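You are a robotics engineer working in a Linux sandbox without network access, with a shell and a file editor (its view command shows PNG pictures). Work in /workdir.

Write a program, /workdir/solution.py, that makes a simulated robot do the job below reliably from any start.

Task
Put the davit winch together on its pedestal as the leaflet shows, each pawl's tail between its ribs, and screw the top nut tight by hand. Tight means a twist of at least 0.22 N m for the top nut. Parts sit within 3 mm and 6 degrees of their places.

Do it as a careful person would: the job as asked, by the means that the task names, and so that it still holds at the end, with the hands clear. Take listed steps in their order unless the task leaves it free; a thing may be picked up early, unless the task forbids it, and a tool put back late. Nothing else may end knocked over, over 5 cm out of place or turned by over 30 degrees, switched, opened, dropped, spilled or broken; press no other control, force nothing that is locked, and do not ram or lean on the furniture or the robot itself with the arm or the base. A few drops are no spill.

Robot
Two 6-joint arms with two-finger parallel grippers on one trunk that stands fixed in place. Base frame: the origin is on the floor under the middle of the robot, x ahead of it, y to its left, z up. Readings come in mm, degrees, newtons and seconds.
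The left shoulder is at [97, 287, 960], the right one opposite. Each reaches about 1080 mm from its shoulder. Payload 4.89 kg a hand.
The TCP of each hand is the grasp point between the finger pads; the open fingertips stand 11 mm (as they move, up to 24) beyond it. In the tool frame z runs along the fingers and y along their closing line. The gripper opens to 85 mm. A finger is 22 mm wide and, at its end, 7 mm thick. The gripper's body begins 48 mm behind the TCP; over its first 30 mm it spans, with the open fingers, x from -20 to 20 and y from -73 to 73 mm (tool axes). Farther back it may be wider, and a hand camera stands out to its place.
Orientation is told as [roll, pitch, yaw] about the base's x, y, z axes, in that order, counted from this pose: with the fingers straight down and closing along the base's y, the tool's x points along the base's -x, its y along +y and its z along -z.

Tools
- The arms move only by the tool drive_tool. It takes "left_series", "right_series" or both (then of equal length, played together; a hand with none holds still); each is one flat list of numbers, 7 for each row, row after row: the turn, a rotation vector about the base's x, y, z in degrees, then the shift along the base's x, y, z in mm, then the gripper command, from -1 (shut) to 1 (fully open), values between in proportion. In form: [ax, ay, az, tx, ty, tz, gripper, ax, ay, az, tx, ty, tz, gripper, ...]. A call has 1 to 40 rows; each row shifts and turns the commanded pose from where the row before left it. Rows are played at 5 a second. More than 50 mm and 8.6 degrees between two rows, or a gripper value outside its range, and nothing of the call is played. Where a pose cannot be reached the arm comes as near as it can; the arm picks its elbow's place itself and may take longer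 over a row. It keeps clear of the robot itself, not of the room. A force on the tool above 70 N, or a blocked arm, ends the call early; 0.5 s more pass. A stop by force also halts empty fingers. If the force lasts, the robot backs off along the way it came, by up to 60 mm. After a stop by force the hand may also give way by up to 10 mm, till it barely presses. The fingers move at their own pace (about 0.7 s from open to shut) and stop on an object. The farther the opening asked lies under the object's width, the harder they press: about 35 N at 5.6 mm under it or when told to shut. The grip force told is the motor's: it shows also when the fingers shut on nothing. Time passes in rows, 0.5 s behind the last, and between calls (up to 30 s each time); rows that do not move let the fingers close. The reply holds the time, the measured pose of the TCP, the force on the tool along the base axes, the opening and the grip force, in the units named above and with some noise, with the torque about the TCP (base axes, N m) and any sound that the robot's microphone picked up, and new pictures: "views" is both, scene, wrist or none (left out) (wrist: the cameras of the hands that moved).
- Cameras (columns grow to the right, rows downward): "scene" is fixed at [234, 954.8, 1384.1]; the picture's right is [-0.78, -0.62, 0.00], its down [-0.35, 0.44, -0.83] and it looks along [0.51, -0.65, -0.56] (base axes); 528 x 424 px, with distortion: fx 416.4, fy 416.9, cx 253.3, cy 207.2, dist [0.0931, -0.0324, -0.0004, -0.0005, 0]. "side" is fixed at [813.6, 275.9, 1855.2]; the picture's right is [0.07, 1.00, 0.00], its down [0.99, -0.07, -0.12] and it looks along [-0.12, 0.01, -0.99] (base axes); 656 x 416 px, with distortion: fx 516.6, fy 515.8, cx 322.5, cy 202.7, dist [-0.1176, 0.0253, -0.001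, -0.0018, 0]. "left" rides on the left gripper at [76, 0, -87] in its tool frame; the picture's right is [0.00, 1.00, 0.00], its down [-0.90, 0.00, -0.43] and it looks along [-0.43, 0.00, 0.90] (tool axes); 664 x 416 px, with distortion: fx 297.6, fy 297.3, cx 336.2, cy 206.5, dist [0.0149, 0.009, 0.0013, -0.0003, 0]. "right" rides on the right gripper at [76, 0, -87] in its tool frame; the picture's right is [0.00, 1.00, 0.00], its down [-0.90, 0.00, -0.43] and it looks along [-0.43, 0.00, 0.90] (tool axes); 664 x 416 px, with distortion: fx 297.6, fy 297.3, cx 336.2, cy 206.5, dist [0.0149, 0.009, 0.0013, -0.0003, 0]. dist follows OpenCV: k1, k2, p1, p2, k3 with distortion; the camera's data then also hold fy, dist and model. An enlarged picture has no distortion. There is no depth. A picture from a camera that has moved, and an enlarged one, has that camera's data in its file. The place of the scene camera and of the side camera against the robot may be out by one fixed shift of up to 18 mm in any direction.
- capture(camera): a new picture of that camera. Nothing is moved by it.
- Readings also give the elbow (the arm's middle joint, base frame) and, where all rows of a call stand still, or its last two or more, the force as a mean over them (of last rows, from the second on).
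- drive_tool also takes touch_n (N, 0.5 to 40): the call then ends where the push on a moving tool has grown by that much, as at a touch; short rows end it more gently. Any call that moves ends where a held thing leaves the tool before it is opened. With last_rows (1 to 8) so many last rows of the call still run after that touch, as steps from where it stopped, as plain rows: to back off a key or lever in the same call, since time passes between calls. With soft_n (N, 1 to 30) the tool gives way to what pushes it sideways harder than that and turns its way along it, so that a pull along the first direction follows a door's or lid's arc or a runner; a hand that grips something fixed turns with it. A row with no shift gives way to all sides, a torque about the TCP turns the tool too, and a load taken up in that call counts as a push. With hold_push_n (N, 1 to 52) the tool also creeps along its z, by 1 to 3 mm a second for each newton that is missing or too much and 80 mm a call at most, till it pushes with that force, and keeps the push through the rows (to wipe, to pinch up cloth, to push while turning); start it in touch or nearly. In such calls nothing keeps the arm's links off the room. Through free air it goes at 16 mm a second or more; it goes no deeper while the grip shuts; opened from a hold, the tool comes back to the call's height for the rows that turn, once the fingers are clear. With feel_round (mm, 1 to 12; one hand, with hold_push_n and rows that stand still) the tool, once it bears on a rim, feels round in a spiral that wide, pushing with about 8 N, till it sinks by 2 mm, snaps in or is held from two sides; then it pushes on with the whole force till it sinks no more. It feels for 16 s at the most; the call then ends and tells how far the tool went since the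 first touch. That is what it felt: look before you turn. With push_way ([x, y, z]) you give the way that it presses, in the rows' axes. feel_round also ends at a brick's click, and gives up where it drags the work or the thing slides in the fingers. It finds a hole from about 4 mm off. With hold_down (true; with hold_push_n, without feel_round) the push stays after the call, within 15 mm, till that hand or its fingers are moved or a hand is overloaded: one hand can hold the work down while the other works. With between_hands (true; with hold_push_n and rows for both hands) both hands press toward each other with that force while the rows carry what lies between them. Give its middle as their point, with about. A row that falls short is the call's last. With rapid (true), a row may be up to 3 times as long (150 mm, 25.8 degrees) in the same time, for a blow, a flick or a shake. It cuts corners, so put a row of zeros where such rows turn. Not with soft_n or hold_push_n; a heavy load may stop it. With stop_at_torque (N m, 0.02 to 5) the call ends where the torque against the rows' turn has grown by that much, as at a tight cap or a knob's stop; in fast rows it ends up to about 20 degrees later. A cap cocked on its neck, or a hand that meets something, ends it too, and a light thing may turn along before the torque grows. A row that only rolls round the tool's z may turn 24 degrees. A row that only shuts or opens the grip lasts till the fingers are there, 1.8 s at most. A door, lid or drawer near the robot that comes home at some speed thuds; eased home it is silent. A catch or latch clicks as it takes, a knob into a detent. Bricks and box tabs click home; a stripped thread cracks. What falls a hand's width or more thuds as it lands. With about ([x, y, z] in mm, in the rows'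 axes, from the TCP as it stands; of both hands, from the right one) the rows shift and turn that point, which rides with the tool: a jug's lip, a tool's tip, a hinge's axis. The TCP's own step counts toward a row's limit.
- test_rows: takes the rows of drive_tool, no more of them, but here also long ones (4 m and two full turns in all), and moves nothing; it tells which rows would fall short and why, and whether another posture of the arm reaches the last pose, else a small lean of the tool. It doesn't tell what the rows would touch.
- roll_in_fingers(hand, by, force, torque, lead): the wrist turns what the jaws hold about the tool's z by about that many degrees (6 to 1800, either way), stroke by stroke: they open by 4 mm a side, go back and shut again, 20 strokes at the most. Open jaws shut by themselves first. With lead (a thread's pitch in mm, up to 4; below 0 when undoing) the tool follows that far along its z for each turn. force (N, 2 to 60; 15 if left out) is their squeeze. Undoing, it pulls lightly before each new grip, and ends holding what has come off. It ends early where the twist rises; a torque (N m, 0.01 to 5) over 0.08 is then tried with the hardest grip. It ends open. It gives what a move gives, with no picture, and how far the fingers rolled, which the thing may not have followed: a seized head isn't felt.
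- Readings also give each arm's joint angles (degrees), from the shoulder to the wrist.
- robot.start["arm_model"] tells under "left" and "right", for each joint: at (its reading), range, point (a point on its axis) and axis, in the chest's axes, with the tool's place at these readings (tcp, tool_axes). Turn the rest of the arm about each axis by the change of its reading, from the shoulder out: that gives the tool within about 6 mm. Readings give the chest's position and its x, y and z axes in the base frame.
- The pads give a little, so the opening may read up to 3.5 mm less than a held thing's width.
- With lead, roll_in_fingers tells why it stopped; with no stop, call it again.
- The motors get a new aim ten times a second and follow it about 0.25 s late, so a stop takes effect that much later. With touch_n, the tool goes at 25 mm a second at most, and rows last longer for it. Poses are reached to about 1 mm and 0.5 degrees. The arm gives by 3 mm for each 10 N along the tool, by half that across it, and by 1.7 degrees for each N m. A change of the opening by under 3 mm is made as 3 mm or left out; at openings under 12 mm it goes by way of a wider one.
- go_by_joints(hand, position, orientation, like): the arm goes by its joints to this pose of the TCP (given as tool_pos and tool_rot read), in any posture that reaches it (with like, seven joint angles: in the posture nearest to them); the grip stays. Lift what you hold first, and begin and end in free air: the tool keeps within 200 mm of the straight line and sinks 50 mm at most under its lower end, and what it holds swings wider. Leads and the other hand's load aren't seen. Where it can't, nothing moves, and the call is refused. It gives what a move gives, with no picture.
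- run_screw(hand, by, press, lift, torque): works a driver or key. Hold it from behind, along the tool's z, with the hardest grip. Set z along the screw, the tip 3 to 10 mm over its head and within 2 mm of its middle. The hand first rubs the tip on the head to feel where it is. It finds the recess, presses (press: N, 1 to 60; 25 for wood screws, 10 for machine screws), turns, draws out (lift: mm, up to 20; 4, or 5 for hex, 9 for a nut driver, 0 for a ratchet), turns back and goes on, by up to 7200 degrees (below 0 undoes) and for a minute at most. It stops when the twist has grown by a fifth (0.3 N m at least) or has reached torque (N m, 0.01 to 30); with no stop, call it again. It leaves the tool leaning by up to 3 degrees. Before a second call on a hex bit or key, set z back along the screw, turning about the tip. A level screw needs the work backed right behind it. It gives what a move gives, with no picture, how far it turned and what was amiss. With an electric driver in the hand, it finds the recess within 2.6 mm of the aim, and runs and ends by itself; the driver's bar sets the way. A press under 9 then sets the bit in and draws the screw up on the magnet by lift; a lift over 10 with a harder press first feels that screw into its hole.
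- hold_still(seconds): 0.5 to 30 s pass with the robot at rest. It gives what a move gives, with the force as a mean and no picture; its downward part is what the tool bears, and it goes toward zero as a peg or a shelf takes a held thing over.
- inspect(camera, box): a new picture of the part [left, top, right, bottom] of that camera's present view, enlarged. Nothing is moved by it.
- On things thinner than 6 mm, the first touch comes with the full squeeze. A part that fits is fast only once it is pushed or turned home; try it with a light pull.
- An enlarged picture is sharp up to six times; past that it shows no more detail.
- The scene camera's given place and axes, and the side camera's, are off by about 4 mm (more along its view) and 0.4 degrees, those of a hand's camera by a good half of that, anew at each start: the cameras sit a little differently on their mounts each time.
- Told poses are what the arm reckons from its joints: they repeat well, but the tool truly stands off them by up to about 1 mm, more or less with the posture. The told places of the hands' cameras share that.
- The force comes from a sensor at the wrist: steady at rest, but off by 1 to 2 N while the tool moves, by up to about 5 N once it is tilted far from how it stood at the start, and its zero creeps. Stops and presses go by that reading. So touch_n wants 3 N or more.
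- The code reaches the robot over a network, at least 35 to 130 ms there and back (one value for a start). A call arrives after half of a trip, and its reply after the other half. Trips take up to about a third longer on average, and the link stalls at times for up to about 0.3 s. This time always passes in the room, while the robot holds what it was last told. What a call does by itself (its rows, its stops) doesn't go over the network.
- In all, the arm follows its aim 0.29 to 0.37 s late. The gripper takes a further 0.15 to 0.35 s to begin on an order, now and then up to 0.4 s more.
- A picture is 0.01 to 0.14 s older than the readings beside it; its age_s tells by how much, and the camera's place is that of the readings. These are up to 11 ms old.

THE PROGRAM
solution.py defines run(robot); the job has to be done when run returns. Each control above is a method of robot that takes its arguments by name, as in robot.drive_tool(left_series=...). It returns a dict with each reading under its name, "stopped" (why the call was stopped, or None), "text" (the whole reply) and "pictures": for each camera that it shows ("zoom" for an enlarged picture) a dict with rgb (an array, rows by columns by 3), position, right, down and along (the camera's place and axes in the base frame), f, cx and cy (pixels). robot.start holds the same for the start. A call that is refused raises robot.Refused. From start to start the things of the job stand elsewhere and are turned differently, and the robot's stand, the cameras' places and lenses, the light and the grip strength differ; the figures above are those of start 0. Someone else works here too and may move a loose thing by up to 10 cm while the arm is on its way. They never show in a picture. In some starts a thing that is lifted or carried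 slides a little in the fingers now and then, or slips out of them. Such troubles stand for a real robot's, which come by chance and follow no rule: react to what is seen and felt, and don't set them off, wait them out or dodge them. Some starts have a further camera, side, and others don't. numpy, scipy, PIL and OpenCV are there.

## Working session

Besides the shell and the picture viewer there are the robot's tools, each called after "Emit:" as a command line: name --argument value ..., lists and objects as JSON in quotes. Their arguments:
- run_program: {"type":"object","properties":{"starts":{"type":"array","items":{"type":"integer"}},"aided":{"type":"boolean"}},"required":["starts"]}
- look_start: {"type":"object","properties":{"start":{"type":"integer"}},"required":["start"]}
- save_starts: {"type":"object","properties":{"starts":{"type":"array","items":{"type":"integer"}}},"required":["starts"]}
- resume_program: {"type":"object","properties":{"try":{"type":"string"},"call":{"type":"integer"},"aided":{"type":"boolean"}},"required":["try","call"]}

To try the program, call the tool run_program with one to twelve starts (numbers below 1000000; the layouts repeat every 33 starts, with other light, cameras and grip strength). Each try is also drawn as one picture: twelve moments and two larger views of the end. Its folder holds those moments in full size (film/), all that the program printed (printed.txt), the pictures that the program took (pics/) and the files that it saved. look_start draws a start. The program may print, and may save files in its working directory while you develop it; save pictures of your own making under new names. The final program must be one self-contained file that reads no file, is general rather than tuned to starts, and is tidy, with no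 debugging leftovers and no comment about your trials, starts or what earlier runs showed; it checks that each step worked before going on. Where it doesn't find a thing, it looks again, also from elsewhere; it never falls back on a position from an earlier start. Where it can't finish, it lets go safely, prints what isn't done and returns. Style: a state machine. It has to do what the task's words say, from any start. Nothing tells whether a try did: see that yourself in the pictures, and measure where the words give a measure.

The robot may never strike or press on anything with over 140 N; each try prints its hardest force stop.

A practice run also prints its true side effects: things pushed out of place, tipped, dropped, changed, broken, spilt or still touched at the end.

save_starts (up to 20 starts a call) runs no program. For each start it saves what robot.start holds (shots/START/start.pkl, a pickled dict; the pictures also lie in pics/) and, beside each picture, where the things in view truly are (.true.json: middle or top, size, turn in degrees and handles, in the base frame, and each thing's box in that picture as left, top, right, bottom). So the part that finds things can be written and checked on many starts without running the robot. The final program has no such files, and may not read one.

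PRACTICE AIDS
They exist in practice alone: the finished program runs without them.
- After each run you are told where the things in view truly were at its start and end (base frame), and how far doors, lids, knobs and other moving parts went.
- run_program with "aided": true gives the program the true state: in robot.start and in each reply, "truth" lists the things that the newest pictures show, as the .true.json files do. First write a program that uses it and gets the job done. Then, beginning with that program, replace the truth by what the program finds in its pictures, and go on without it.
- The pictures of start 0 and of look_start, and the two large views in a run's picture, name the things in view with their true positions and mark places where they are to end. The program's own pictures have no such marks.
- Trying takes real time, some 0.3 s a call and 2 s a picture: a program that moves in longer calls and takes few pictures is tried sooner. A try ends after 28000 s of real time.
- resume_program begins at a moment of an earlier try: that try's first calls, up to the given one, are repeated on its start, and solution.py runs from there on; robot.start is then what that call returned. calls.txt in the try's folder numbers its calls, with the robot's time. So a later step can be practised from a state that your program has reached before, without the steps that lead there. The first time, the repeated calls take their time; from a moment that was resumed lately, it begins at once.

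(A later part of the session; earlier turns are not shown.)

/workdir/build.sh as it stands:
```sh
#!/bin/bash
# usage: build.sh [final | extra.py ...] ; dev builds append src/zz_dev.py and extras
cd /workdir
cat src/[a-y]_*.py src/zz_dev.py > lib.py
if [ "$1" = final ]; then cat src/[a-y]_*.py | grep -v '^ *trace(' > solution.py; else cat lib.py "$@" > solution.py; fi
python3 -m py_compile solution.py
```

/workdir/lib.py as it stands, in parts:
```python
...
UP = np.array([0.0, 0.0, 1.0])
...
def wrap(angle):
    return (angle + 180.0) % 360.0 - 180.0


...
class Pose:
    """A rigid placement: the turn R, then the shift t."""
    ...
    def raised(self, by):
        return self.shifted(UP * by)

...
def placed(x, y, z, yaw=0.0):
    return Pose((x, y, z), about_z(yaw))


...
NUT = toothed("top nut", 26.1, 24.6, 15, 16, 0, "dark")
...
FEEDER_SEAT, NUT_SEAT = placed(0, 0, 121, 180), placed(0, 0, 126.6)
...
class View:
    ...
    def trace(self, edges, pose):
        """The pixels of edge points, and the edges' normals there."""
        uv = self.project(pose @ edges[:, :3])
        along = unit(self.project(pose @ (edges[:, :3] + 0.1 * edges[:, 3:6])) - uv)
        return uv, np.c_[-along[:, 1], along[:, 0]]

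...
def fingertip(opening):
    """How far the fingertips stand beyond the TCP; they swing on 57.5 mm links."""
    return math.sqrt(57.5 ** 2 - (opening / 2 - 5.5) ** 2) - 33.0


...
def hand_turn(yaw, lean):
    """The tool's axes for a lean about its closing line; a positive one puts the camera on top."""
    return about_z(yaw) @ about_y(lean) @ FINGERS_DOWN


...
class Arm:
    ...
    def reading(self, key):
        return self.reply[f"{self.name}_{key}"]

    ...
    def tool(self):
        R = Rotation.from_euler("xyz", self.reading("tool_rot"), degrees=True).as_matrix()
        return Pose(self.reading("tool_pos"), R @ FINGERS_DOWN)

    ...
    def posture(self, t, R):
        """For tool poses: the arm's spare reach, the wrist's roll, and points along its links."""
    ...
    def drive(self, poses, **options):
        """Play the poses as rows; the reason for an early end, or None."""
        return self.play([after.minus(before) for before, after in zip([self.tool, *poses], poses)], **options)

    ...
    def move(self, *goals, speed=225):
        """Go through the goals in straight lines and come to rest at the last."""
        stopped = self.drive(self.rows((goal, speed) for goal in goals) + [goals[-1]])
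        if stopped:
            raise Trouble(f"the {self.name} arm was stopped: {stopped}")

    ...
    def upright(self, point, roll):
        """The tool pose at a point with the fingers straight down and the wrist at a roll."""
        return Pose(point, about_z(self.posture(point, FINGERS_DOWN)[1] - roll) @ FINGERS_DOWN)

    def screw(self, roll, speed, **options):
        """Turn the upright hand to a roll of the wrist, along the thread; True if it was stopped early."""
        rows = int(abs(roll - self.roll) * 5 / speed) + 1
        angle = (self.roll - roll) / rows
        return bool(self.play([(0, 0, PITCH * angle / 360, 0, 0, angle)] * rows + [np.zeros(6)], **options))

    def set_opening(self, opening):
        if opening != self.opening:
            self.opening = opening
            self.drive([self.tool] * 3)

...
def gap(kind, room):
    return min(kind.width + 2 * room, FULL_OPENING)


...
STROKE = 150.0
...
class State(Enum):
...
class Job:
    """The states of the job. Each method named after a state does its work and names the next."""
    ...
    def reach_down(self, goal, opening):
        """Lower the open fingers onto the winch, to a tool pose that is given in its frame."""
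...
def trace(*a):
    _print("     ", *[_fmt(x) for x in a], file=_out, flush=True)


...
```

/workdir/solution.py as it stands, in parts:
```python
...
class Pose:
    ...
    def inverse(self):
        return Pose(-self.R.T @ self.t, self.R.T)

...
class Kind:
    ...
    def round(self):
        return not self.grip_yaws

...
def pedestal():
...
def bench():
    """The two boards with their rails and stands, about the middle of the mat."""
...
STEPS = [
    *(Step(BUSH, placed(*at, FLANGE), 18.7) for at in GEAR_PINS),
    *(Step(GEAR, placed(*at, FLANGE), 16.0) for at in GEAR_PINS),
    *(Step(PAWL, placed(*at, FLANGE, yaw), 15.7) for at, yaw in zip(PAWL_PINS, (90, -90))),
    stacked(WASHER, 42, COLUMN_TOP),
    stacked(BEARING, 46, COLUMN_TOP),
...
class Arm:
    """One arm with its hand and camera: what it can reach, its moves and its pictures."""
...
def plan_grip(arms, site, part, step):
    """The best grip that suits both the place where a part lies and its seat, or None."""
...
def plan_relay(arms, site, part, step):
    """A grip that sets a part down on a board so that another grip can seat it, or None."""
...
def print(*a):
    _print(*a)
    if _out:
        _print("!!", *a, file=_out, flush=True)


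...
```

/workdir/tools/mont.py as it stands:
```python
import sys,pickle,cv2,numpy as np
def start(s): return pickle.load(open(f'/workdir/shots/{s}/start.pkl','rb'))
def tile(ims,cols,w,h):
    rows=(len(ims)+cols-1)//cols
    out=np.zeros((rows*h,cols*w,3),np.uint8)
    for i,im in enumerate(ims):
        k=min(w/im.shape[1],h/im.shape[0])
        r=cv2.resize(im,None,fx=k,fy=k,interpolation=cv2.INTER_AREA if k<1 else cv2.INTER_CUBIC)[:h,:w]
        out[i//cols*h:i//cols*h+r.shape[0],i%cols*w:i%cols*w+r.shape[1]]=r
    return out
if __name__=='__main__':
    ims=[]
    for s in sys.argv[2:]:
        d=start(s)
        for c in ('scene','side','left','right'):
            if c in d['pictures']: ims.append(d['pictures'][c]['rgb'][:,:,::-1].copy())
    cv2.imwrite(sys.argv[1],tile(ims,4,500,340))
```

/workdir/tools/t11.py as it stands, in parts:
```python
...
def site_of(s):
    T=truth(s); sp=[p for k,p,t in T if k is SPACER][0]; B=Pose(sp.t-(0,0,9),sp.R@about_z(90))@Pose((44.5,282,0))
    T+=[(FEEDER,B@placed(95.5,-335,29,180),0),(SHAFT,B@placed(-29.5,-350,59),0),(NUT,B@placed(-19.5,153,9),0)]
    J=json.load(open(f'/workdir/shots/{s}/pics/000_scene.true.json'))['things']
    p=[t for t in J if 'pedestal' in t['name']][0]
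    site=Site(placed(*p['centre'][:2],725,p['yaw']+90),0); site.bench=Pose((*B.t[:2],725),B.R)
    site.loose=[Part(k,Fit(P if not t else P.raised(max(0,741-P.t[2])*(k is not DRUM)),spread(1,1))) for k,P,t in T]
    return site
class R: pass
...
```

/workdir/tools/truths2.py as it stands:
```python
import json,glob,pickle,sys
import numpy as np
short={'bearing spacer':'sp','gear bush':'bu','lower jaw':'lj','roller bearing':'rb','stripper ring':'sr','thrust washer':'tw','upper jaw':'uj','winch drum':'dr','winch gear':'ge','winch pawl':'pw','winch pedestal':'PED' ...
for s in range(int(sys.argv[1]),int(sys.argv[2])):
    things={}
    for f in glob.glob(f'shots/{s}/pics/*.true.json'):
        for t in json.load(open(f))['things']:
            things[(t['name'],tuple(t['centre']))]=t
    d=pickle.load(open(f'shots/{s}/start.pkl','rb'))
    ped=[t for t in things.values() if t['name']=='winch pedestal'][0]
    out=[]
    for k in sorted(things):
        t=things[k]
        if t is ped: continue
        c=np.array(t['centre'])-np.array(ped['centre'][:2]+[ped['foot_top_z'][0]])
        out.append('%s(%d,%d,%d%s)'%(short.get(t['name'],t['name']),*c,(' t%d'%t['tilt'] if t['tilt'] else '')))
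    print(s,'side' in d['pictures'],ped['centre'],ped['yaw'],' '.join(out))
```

```bash
cd /workdir; cut -c1-150 runs/032_start1/trace.txt
```

```text
[384] t0 VERIFY top nut
      pedestal 0.90 [-0.12  0.03 -0.07  0.05 -0.1   0.03] [-0.02  0.16 -0.4 ] noise 1.66
      sits 1.06 [-0.03  0.11 -0.39  0.2  -0.09 -1.99]
[386] t846 CHOOSE 
[386] t846 TIGHTEN 
      pedestal 0.86 [ 0.33 -0.04  0.18 -0.   -0.09 -0.02] [ 0.45  0.06 -0.13] noise 1.82
      brisk 150.15 52.00 (0.40 0.60 2.60) (-0.10 0.06 0.04) None
      brisk 150.24 52.00 (-1.20 0.80 4.90) (-0.10 -0.01 0.03) None
      brisk 150.01 52.00 (1.40 0.60 2.50) (-0.12 0.13 0.02) None
      brisk 36.88 52.00 (-0.20 0.80 0.30) (-0.06 0.01 -0.22) stopped in row 17 (left hand): the torque grew by 
      turned 42.20 0.11 52.00 (0.90 0.20 -0.10)
      turned 48.81 0.13 52.00 (0.90 0.20 -0.50)
      turned 54.91 0.12 52.00 (0.40 0.10 0.10)
      turned 61.02 0.14 52.00 (-0.50 0.70 0.20)
      turned 66.72 0.22 52.00 (-0.10 0.30 1.20)
      turned 72.92 0.17 52.00 (-0.10 0.80 0.20)
      turned 78.82 0.21 52.00 (-0.80 0.30 0.20)
      turned 84.73 0.32 52.00 (2.40 1.00 -0.30)
      turned 90.84 0.35 52.00 (0.70 0.80 -0.80)
      turned 96.85 0.34 51.60 (0.10 0.50 -0.10)
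      turned 103.36 0.04 51.10 (1.00 0.90 0.20)
      turned 108.21 0.44 50.40 (0.30 -0.70 -0.50)
      turned 114.63 0.61 50.40 (0.60 1.00 0.20)
[422] t923 REVIEW 
      pedestal 0.79 [-0.02  0.04 -0.01 -0.05  0.03  0.12] [ 0.01  0.13 -0.21] noise 1.68
      sits 0.99 [-0.09 -0.   -0.21  0.11 -0.15 -0.05]
      pedestal 0.91 [ 0.08  0.53 -0.08  0.01  0.08  0.01] [ 0.1   0.6  -0.23] noise 1.90
      sits 0.89 [ -0.13  -0.47  -1.05   0.59  -1.02 -16.12]
[426] t927 STRAIGHTEN 
      pedestal 0.81 [-0.21 -0.04  0.13 -0.02  0.05  0.01] [-0.21 -0.07  0.1 ] noise 1.97
      pinched 18.80 (-3.70 5.30 5.10) (0.01 0.22 -0.29)
[433] t944 TIGHTEN 
      pedestal 0.79 [ 0.   -0.26  0.23 -0.02 -0.    0.06] [ 0.02 -0.28  0.23] noise 1.81
      turned -143.94 -0.03 50.90 (0.70 0.30 0.40)
      turned -138.74 0.19 50.40 (0.00 -0.20 0.60)
      turned -132.14 0.31 50.40 (0.20 0.50 -0.50)
      turned -126.05 0.33 50.40 (-0.80 0.30 -0.50)
      turned -120.04 0.38 50.40 (-1.40 1.00 0.80)
      turned -114.24 0.47 50.40 (0.90 0.40 0.10)
      turned -108.52 0.66 50.90 (-0.70 0.90 1.60)
[447] t968 REVIEW 
      pedestal 0.75 [ 0.08 -0.1   0.07  0.05  0.04  0.08] [ 0.1  -0.08  0.08] noise 1.70
      sits 0.98 [-0.17  0.12 -0.34 -0.05 -0.14 -0.09]
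      pedestal 0.77 [-0.22 -0.57 -0.11  0.05  0.08  0.06] [-0.22 -0.54 -0.09] noise 1.72
      sits 0.91 [ -0.18  -0.42  -0.49   0.46  -0.67 -12.98]
[451] t972 STRAIGHTEN 
      pedestal 0.83 [-0.2  -0.41  0.25 -0.06  0.09 -0.  ] [-0.16 -0.31  0.34] noise 1.99
      pinched 19.90 (-8.40 14.60 4.40) (0.19 0.26 -0.20)
[458] t987 TIGHTEN 
      pedestal 0.79 [-0.13 -0.42  0.2  -0.06 -0.    0.06] [-0.09 -0.26  0.26] noise 1.84
      turned -145.30 0.48 50.40 (1.50 0.20 -0.10)
      turned -138.57 0.65 50.40 (0.90 0.50 -0.10)
[467] t1004 REVIEW 
      pedestal 0.79 [-0.31 -0.62  0.21  0.08  0.14  0.07] [-0.24 -0.43  0.27] noise 1.78
      sits 0.99 [-0.16  0.04 -0.13 -0.08 -0.42 -0.1 ]
      pedestal 0.79 [ 0.04 -0.61 -0.01  0.01  0.08  0.07] [ 0.16 -0.37  0.04] noise 1.93
      sits 0.87 [-0.27 -0.38 -0.64  0.04 -0.14 -9.31]
[471] t1008 STRAIGHTEN 
      pedestal 0.83 [-0.32 -0.31  0.14 -0.08  0.04  0.05] [-0.22 -0.02  0.24] noise 1.93
      pinched 19.60 (-2.10 10.80 3.00) (0.19 0.19 -0.35)
[478] t1024 TIGHTEN 
      pedestal 0.86 [-0.18 -0.58  0.24 -0.08  0.03  0.04] [-0.07 -0.28  0.34] noise 1.82
      turned -144.86 0.48 50.40 (1.00 1.20 0.40)
      turned -138.46 0.75 50.40 (1.30 0.40 0.30)
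[487] t1042 REVIEW 
      pedestal 0.82 [-0.15 -0.66  0.17 -0.02  0.12  0.08] [-0.02 -0.33  0.26] noise 1.71
      sits 0.95 [-0.2   0.15 -0.18  0.06 -0.41 -0.08]
      pedestal 0.80 [-0.1  -0.82  0.15 -0.03  0.08  0.07] [ 0.05 -0.46  0.24] noise 1.88
      sits 0.84 [-0.19 -0.27 -1.11 -0.18 -1.04 -6.8 ]
[491] t1046 STRAIGHTEN 
      pedestal 0.78 [-0.43 -0.48  0.08 -0.12  0.08 -0.  ] [-0.28 -0.07  0.19] noise 1.95
      pinched 18.40 (-1.30 5.80 2.10) (-0.08 0.09 -0.24)
[498] t1063 TIGHTEN 
      pedestal 0.78 [-0.14 -0.59  0.09 -0.07  0.05  0.05] [ 0.03 -0.16  0.22] noise 1.86
      turned -145.02 0.41 50.40 (-0.70 0.00 0.40)
      turned -138.19 0.71 50.40 (1.20 0.50 0.00)
[507] t1080 REVIEW 
      pedestal 0.78 [-0.05 -0.67  0.1  -0.02  0.14  0.08] [ 0.13 -0.22  0.23] noise 1.75
      sits 0.95 [-0.16  0.12 -0.09 -0.03 -0.45 -0.06]
      pedestal 0.75 [ 0.07 -0.83  0.05 -0.    0.07  0.06] [ 0.24 -0.37  0.19] noise 1.96
      sits 0.87 [-0.16 -0.29 -1.2  -0.27 -1.09 -3.86]
[511] t1084 FINISH 
!! The winch is together and its top nut is tight.
!! real time 858 cpu 7
```

View /workdir/runs/032_start1/film.png

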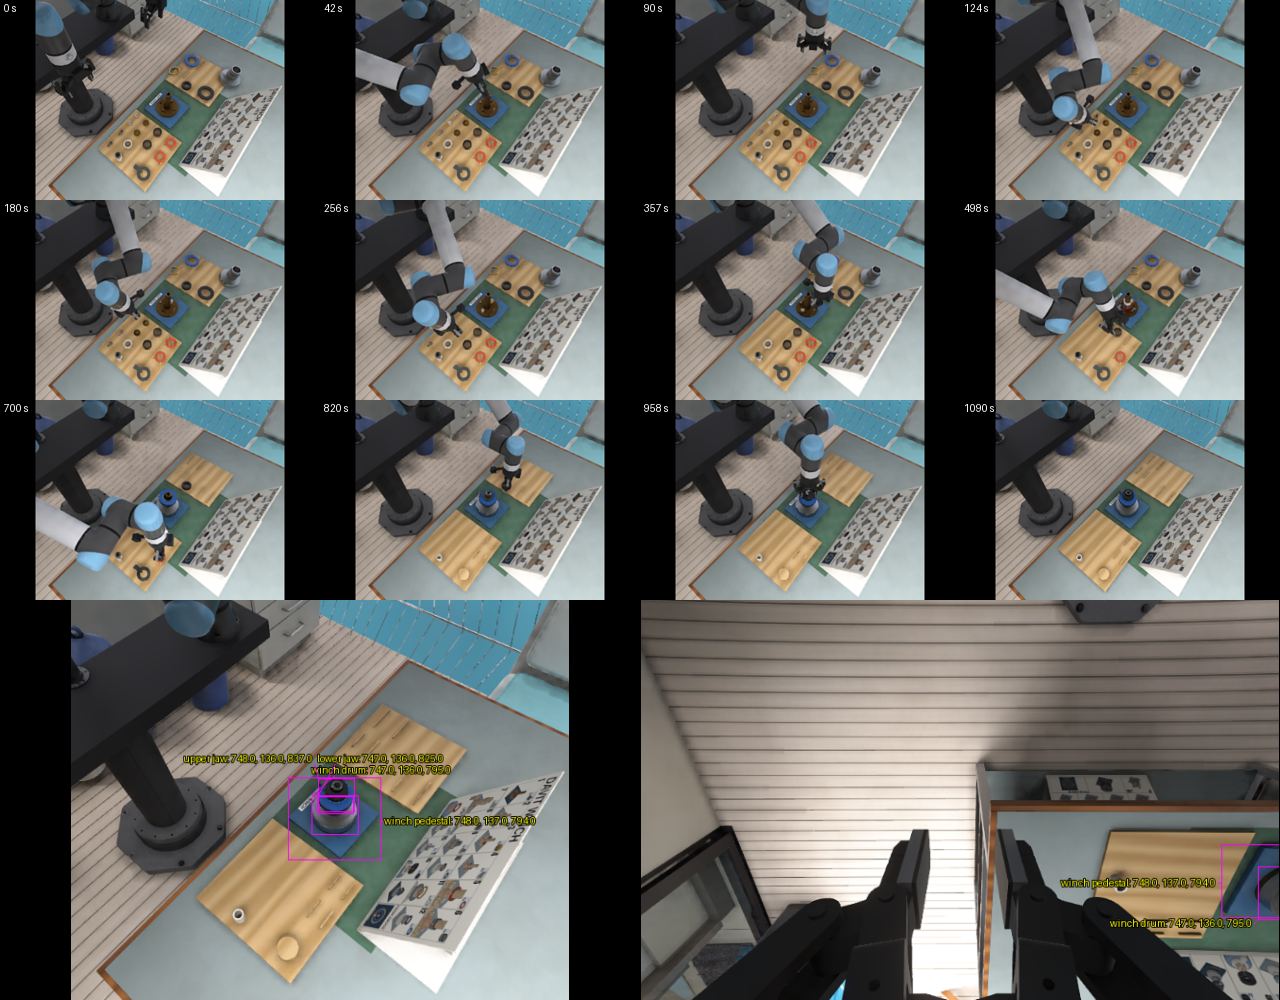

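```bash
cd /workdir; for r in runs/017_* runs/023_*; do echo $r $(stat -c '%y' $r/solution.py $r/trace.txt $r/film.png | cut -c12-19) $(tail -1 $r/printed.txt); done; cd tools; cat > t12.py <<'EOF'
from t11lib import *
for s in map(int,sys.argv[1:]):
    r=R(); r.start=start(s); arms=[Arm(r,'left'),Arm(r,'right')]; site=site_of(s)
    for step in STEPS[:6]:
        parts=[p for p in site.loose if p.kind is step.kind]
        c=[(plan_grip(arms,site,p,step),p) for p in parts]; c=[x for x in c if x[0]]
        if c: g,p=min(c,key=lambda x:x[0].cost)
        else:
            p=parts[0]; t0=time.time(); g=plan_relay(arms,site,p,step)
            print(s,step.seat.t,'relay',g and (g.arm.name,round(g.cost,2),g.step.seat.t,round(g.step.seat.yaw)),'%.1fs'%(time.time()-t0), 'src',(site.bench.inverse()@p.fit.pose).t, round((site.bench.inverse()@p.fit.pose).yaw),'ped',site.pedestal.t)
        site.loose.remove(p); site.seated.append((step.kind,step.seat))
EOF
sed '/^for s in map/,$d' t11.py > t11lib.py; timeout 500 python3 t12.py 17 21 27 32
```

```text
runs/017_start0 18:04:16 18:21:27 00:00:00 real time 1030 cpu 35
runs/017_start1 18:04:39 18:25:16 00:00:00 real time 1236 cpu 35
runs/017_start2 18:04:15 18:23:25 00:00:00 real time 1149 cpu 36
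runs/017_start3 18:04:40 18:23:57 00:00:00 real time 1155 cpu 42
runs/017_start4 18:04:15 18:23:42 00:00:00 real time 1165 cpu 34
runs/017_start5 18:04:16 18:13:07 00:00:00 real time 529 cpu 28
runs/023_start0 21:31:19 21:35:39 00:00:00 real time 258 cpu 25
runs/023_start1 21:31:19 21:51:06 00:00:00 real time 1186 cpu 42
runs/023_start3 21:31:18 21:44:13 00:00:00 real time 774 cpu 45
runs/023_start5 21:31:21 21:46:32 00:00:00 real time 910 cpu 46
17 [38.1  8.  22. ] relay ('right', np.float64(1.01), array([ -49.42, -174.83,    9.  ]), -177) 1.8s src [-109.5 -255.     8.5] -90 ped [818.  17. 725.]
21 [-38.1  -8.   22. ] relay ('right', np.float64(0.98), array([ -39.21, -157.77,    9.  ]), -6) 0.3s src [-122.35 -233.05    8.5 ] -83 ped [732. -44. 725.]
27 [-38.1  -8.   22. ] relay ('right', np.float64(1.01), array([ -50.87, -164.02,    9.  ]), -7) 0.3s src [-109.5 -255.     8.5] -90 ped [790. -86. 725.]
32 [-38.1  -8.   22. ] relay ('right', np.float64(0.99), array([ -75.  , -163.08,    9.  ]), -5) 0.3s src [-109.5 -255.     8.5] -90 ped [820. -36. 725.]
```

```bash
cd /workdir && cat > /tmp/pol.py <<'EOF'

def _truth(job):
    r = job.robot.capture(camera=job.arm.name)
    T = r.get("truth") or []
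    T = T["things"] if isinstance(T, dict) else T
    if isinstance(T, dict): T = sum((v["things"] if isinstance(v, dict) else v for v in T.values()), [])
    y = job.site.pedestal.yaw - 90
    return [(t["name"][-6:], round(wrap(t["yaw"] - y))) for t in T if any(w in t["name"] for w in ("feeder", "nut", "upper", "pedestal"))]

def _steps(self, until):
    arm, twists = self.arm, []
    for roll in np.arange(arm.roll + 6, min(STROKE, arm.roll + 130), 6):
        arm.screw(roll, 40)
        twists.append(arm.reading("moment")[2])
        trace("turned", arm.roll, twists[-1], arm.width, arm.reading("wrist_force"), _truth(self))
        if until(twists):
            break

def _tighten(self):
    arm, pedestal = self.arm, self.site.pedestal
    policy = int(abs(self.robot.start["left_tool_pos"][0]) * 10) % 3
    trace("POLICY", policy)
    point = pedestal @ (NUT_SEAT.t + (4.5 + fingertip(NUT.width)) * UP)
    start = self.reach_down(pedestal.inverse() @ arm.upright(point, -STROKE), gap(NUT, 4.5))
    trace("before", _truth(self))
    first = not self.snug
    for _ in range(7 * first):
        arm.set_opening(NUT.width - 8)
        self.snug = arm.screw(STROKE, 60, stop_at_torque=0.2)
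        trace("brisk", arm.roll, arm.width, arm.reading("wrist_force"), arm.reading("moment"), self.snug, _truth(self))
        arm.set_opening(gap(NUT, 4.5))
        arm.screw(-STROKE, 115)
        arm.move(start)
        if self.snug:
            break
    if first and policy == 1:
        arm.reply = self.robot.roll_in_fingers(hand=arm.name, by=240, force=30, torque=0.45, lead=1.5)
        arm.opening = arm.width
        trace("rolled", arm.reply["text"][-160:].replace("\n", " "), _truth(self))
        arm.set_opening(gap(NUT, 4.5) + 8)
        arm.set_opening(gap(NUT, 4.5))
        arm.screw(-STROKE, 115)
        arm.move(start)
    arm.set_opening(NUT.width - 8)
    if first and policy != 1:
        arm.screw(arm.roll + (62 if policy == 0 else 35), 115)
        trace("fast", arm.roll, arm.reading("moment"), arm.width, _truth(self))
    if not (first and policy == 2):
        _steps(self, is_firm)
    arm.set_opening(gap(NUT, 4.5))
    trace("after", _truth(self))
    arm.move(arm.tool.raised(30), speed=60)
    if first and policy == 2:
        self.lead = 9
        return State.STRAIGHTEN
    self.lead = 5
    return State.REVIEW

def _straighten(self):
    arm, pedestal = self.arm, self.site.pedestal
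    self.failures += 2
    goals = [FEEDER_SEAT @ placed(0, 0, 0, self.lead) @ Pose((44, 0, fingertip(18) - 2.5), hand_turn(yaw, 0)) for yaw in (0, 180)]
    self.reach_down(min(goals, key=lambda goal: abs(arm.posture(pedestal @ goal.t, pedestal.R @ goal.R)[1])), 62)
    arm.set_opening(12)
    trace("pinched", arm.width, arm.reading("wrist_force"), arm.reading("moment"), _truth(self))
    arm.drive([arm.tool] * 8)
    trace("waited", arm.width, arm.reading("wrist_force"), arm.reading("moment"), _truth(self))
    arm.set_opening(30)
    arm.move(arm.tool.raised(30), speed=60)
    return State.TIGHTEN
Job.tighten, Job.straighten = _tighten, _straighten
LIMIT = 3600
EOF
./build.sh /tmp/pol.py; cd tools; python3 - <<'EOF'
from viz import *
for s in range(33): print(s,int(abs(start(s)["left_tool_pos"][0]) * 10) % 3,end=' | ')
EOF
python3 truths2.py 2>/dev/null | head -40 | cut -c1-150
```

```text
Traceback (most recent call last):
  File "<stdin>", line 2, in <module>
TypeError: print() got an unexpected keyword argument 'end'
```

```bash
cd /workdir/tools; python3 - <<'EOF'
from viz import *
print([(s,int(abs(start(s)["left_tool_pos"][0]) * 10) % 3) for s in (2,4,6,7,8,9,10,17,20,21,28,32)])
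EOF
```

```text
[(2, 2), (4, 1), (6, 2), (7, 0), (8, 1), (9, 1), (10, 2), (17, 0), (20, 1), (21, 1), (28, 1), (32, 2)]
```

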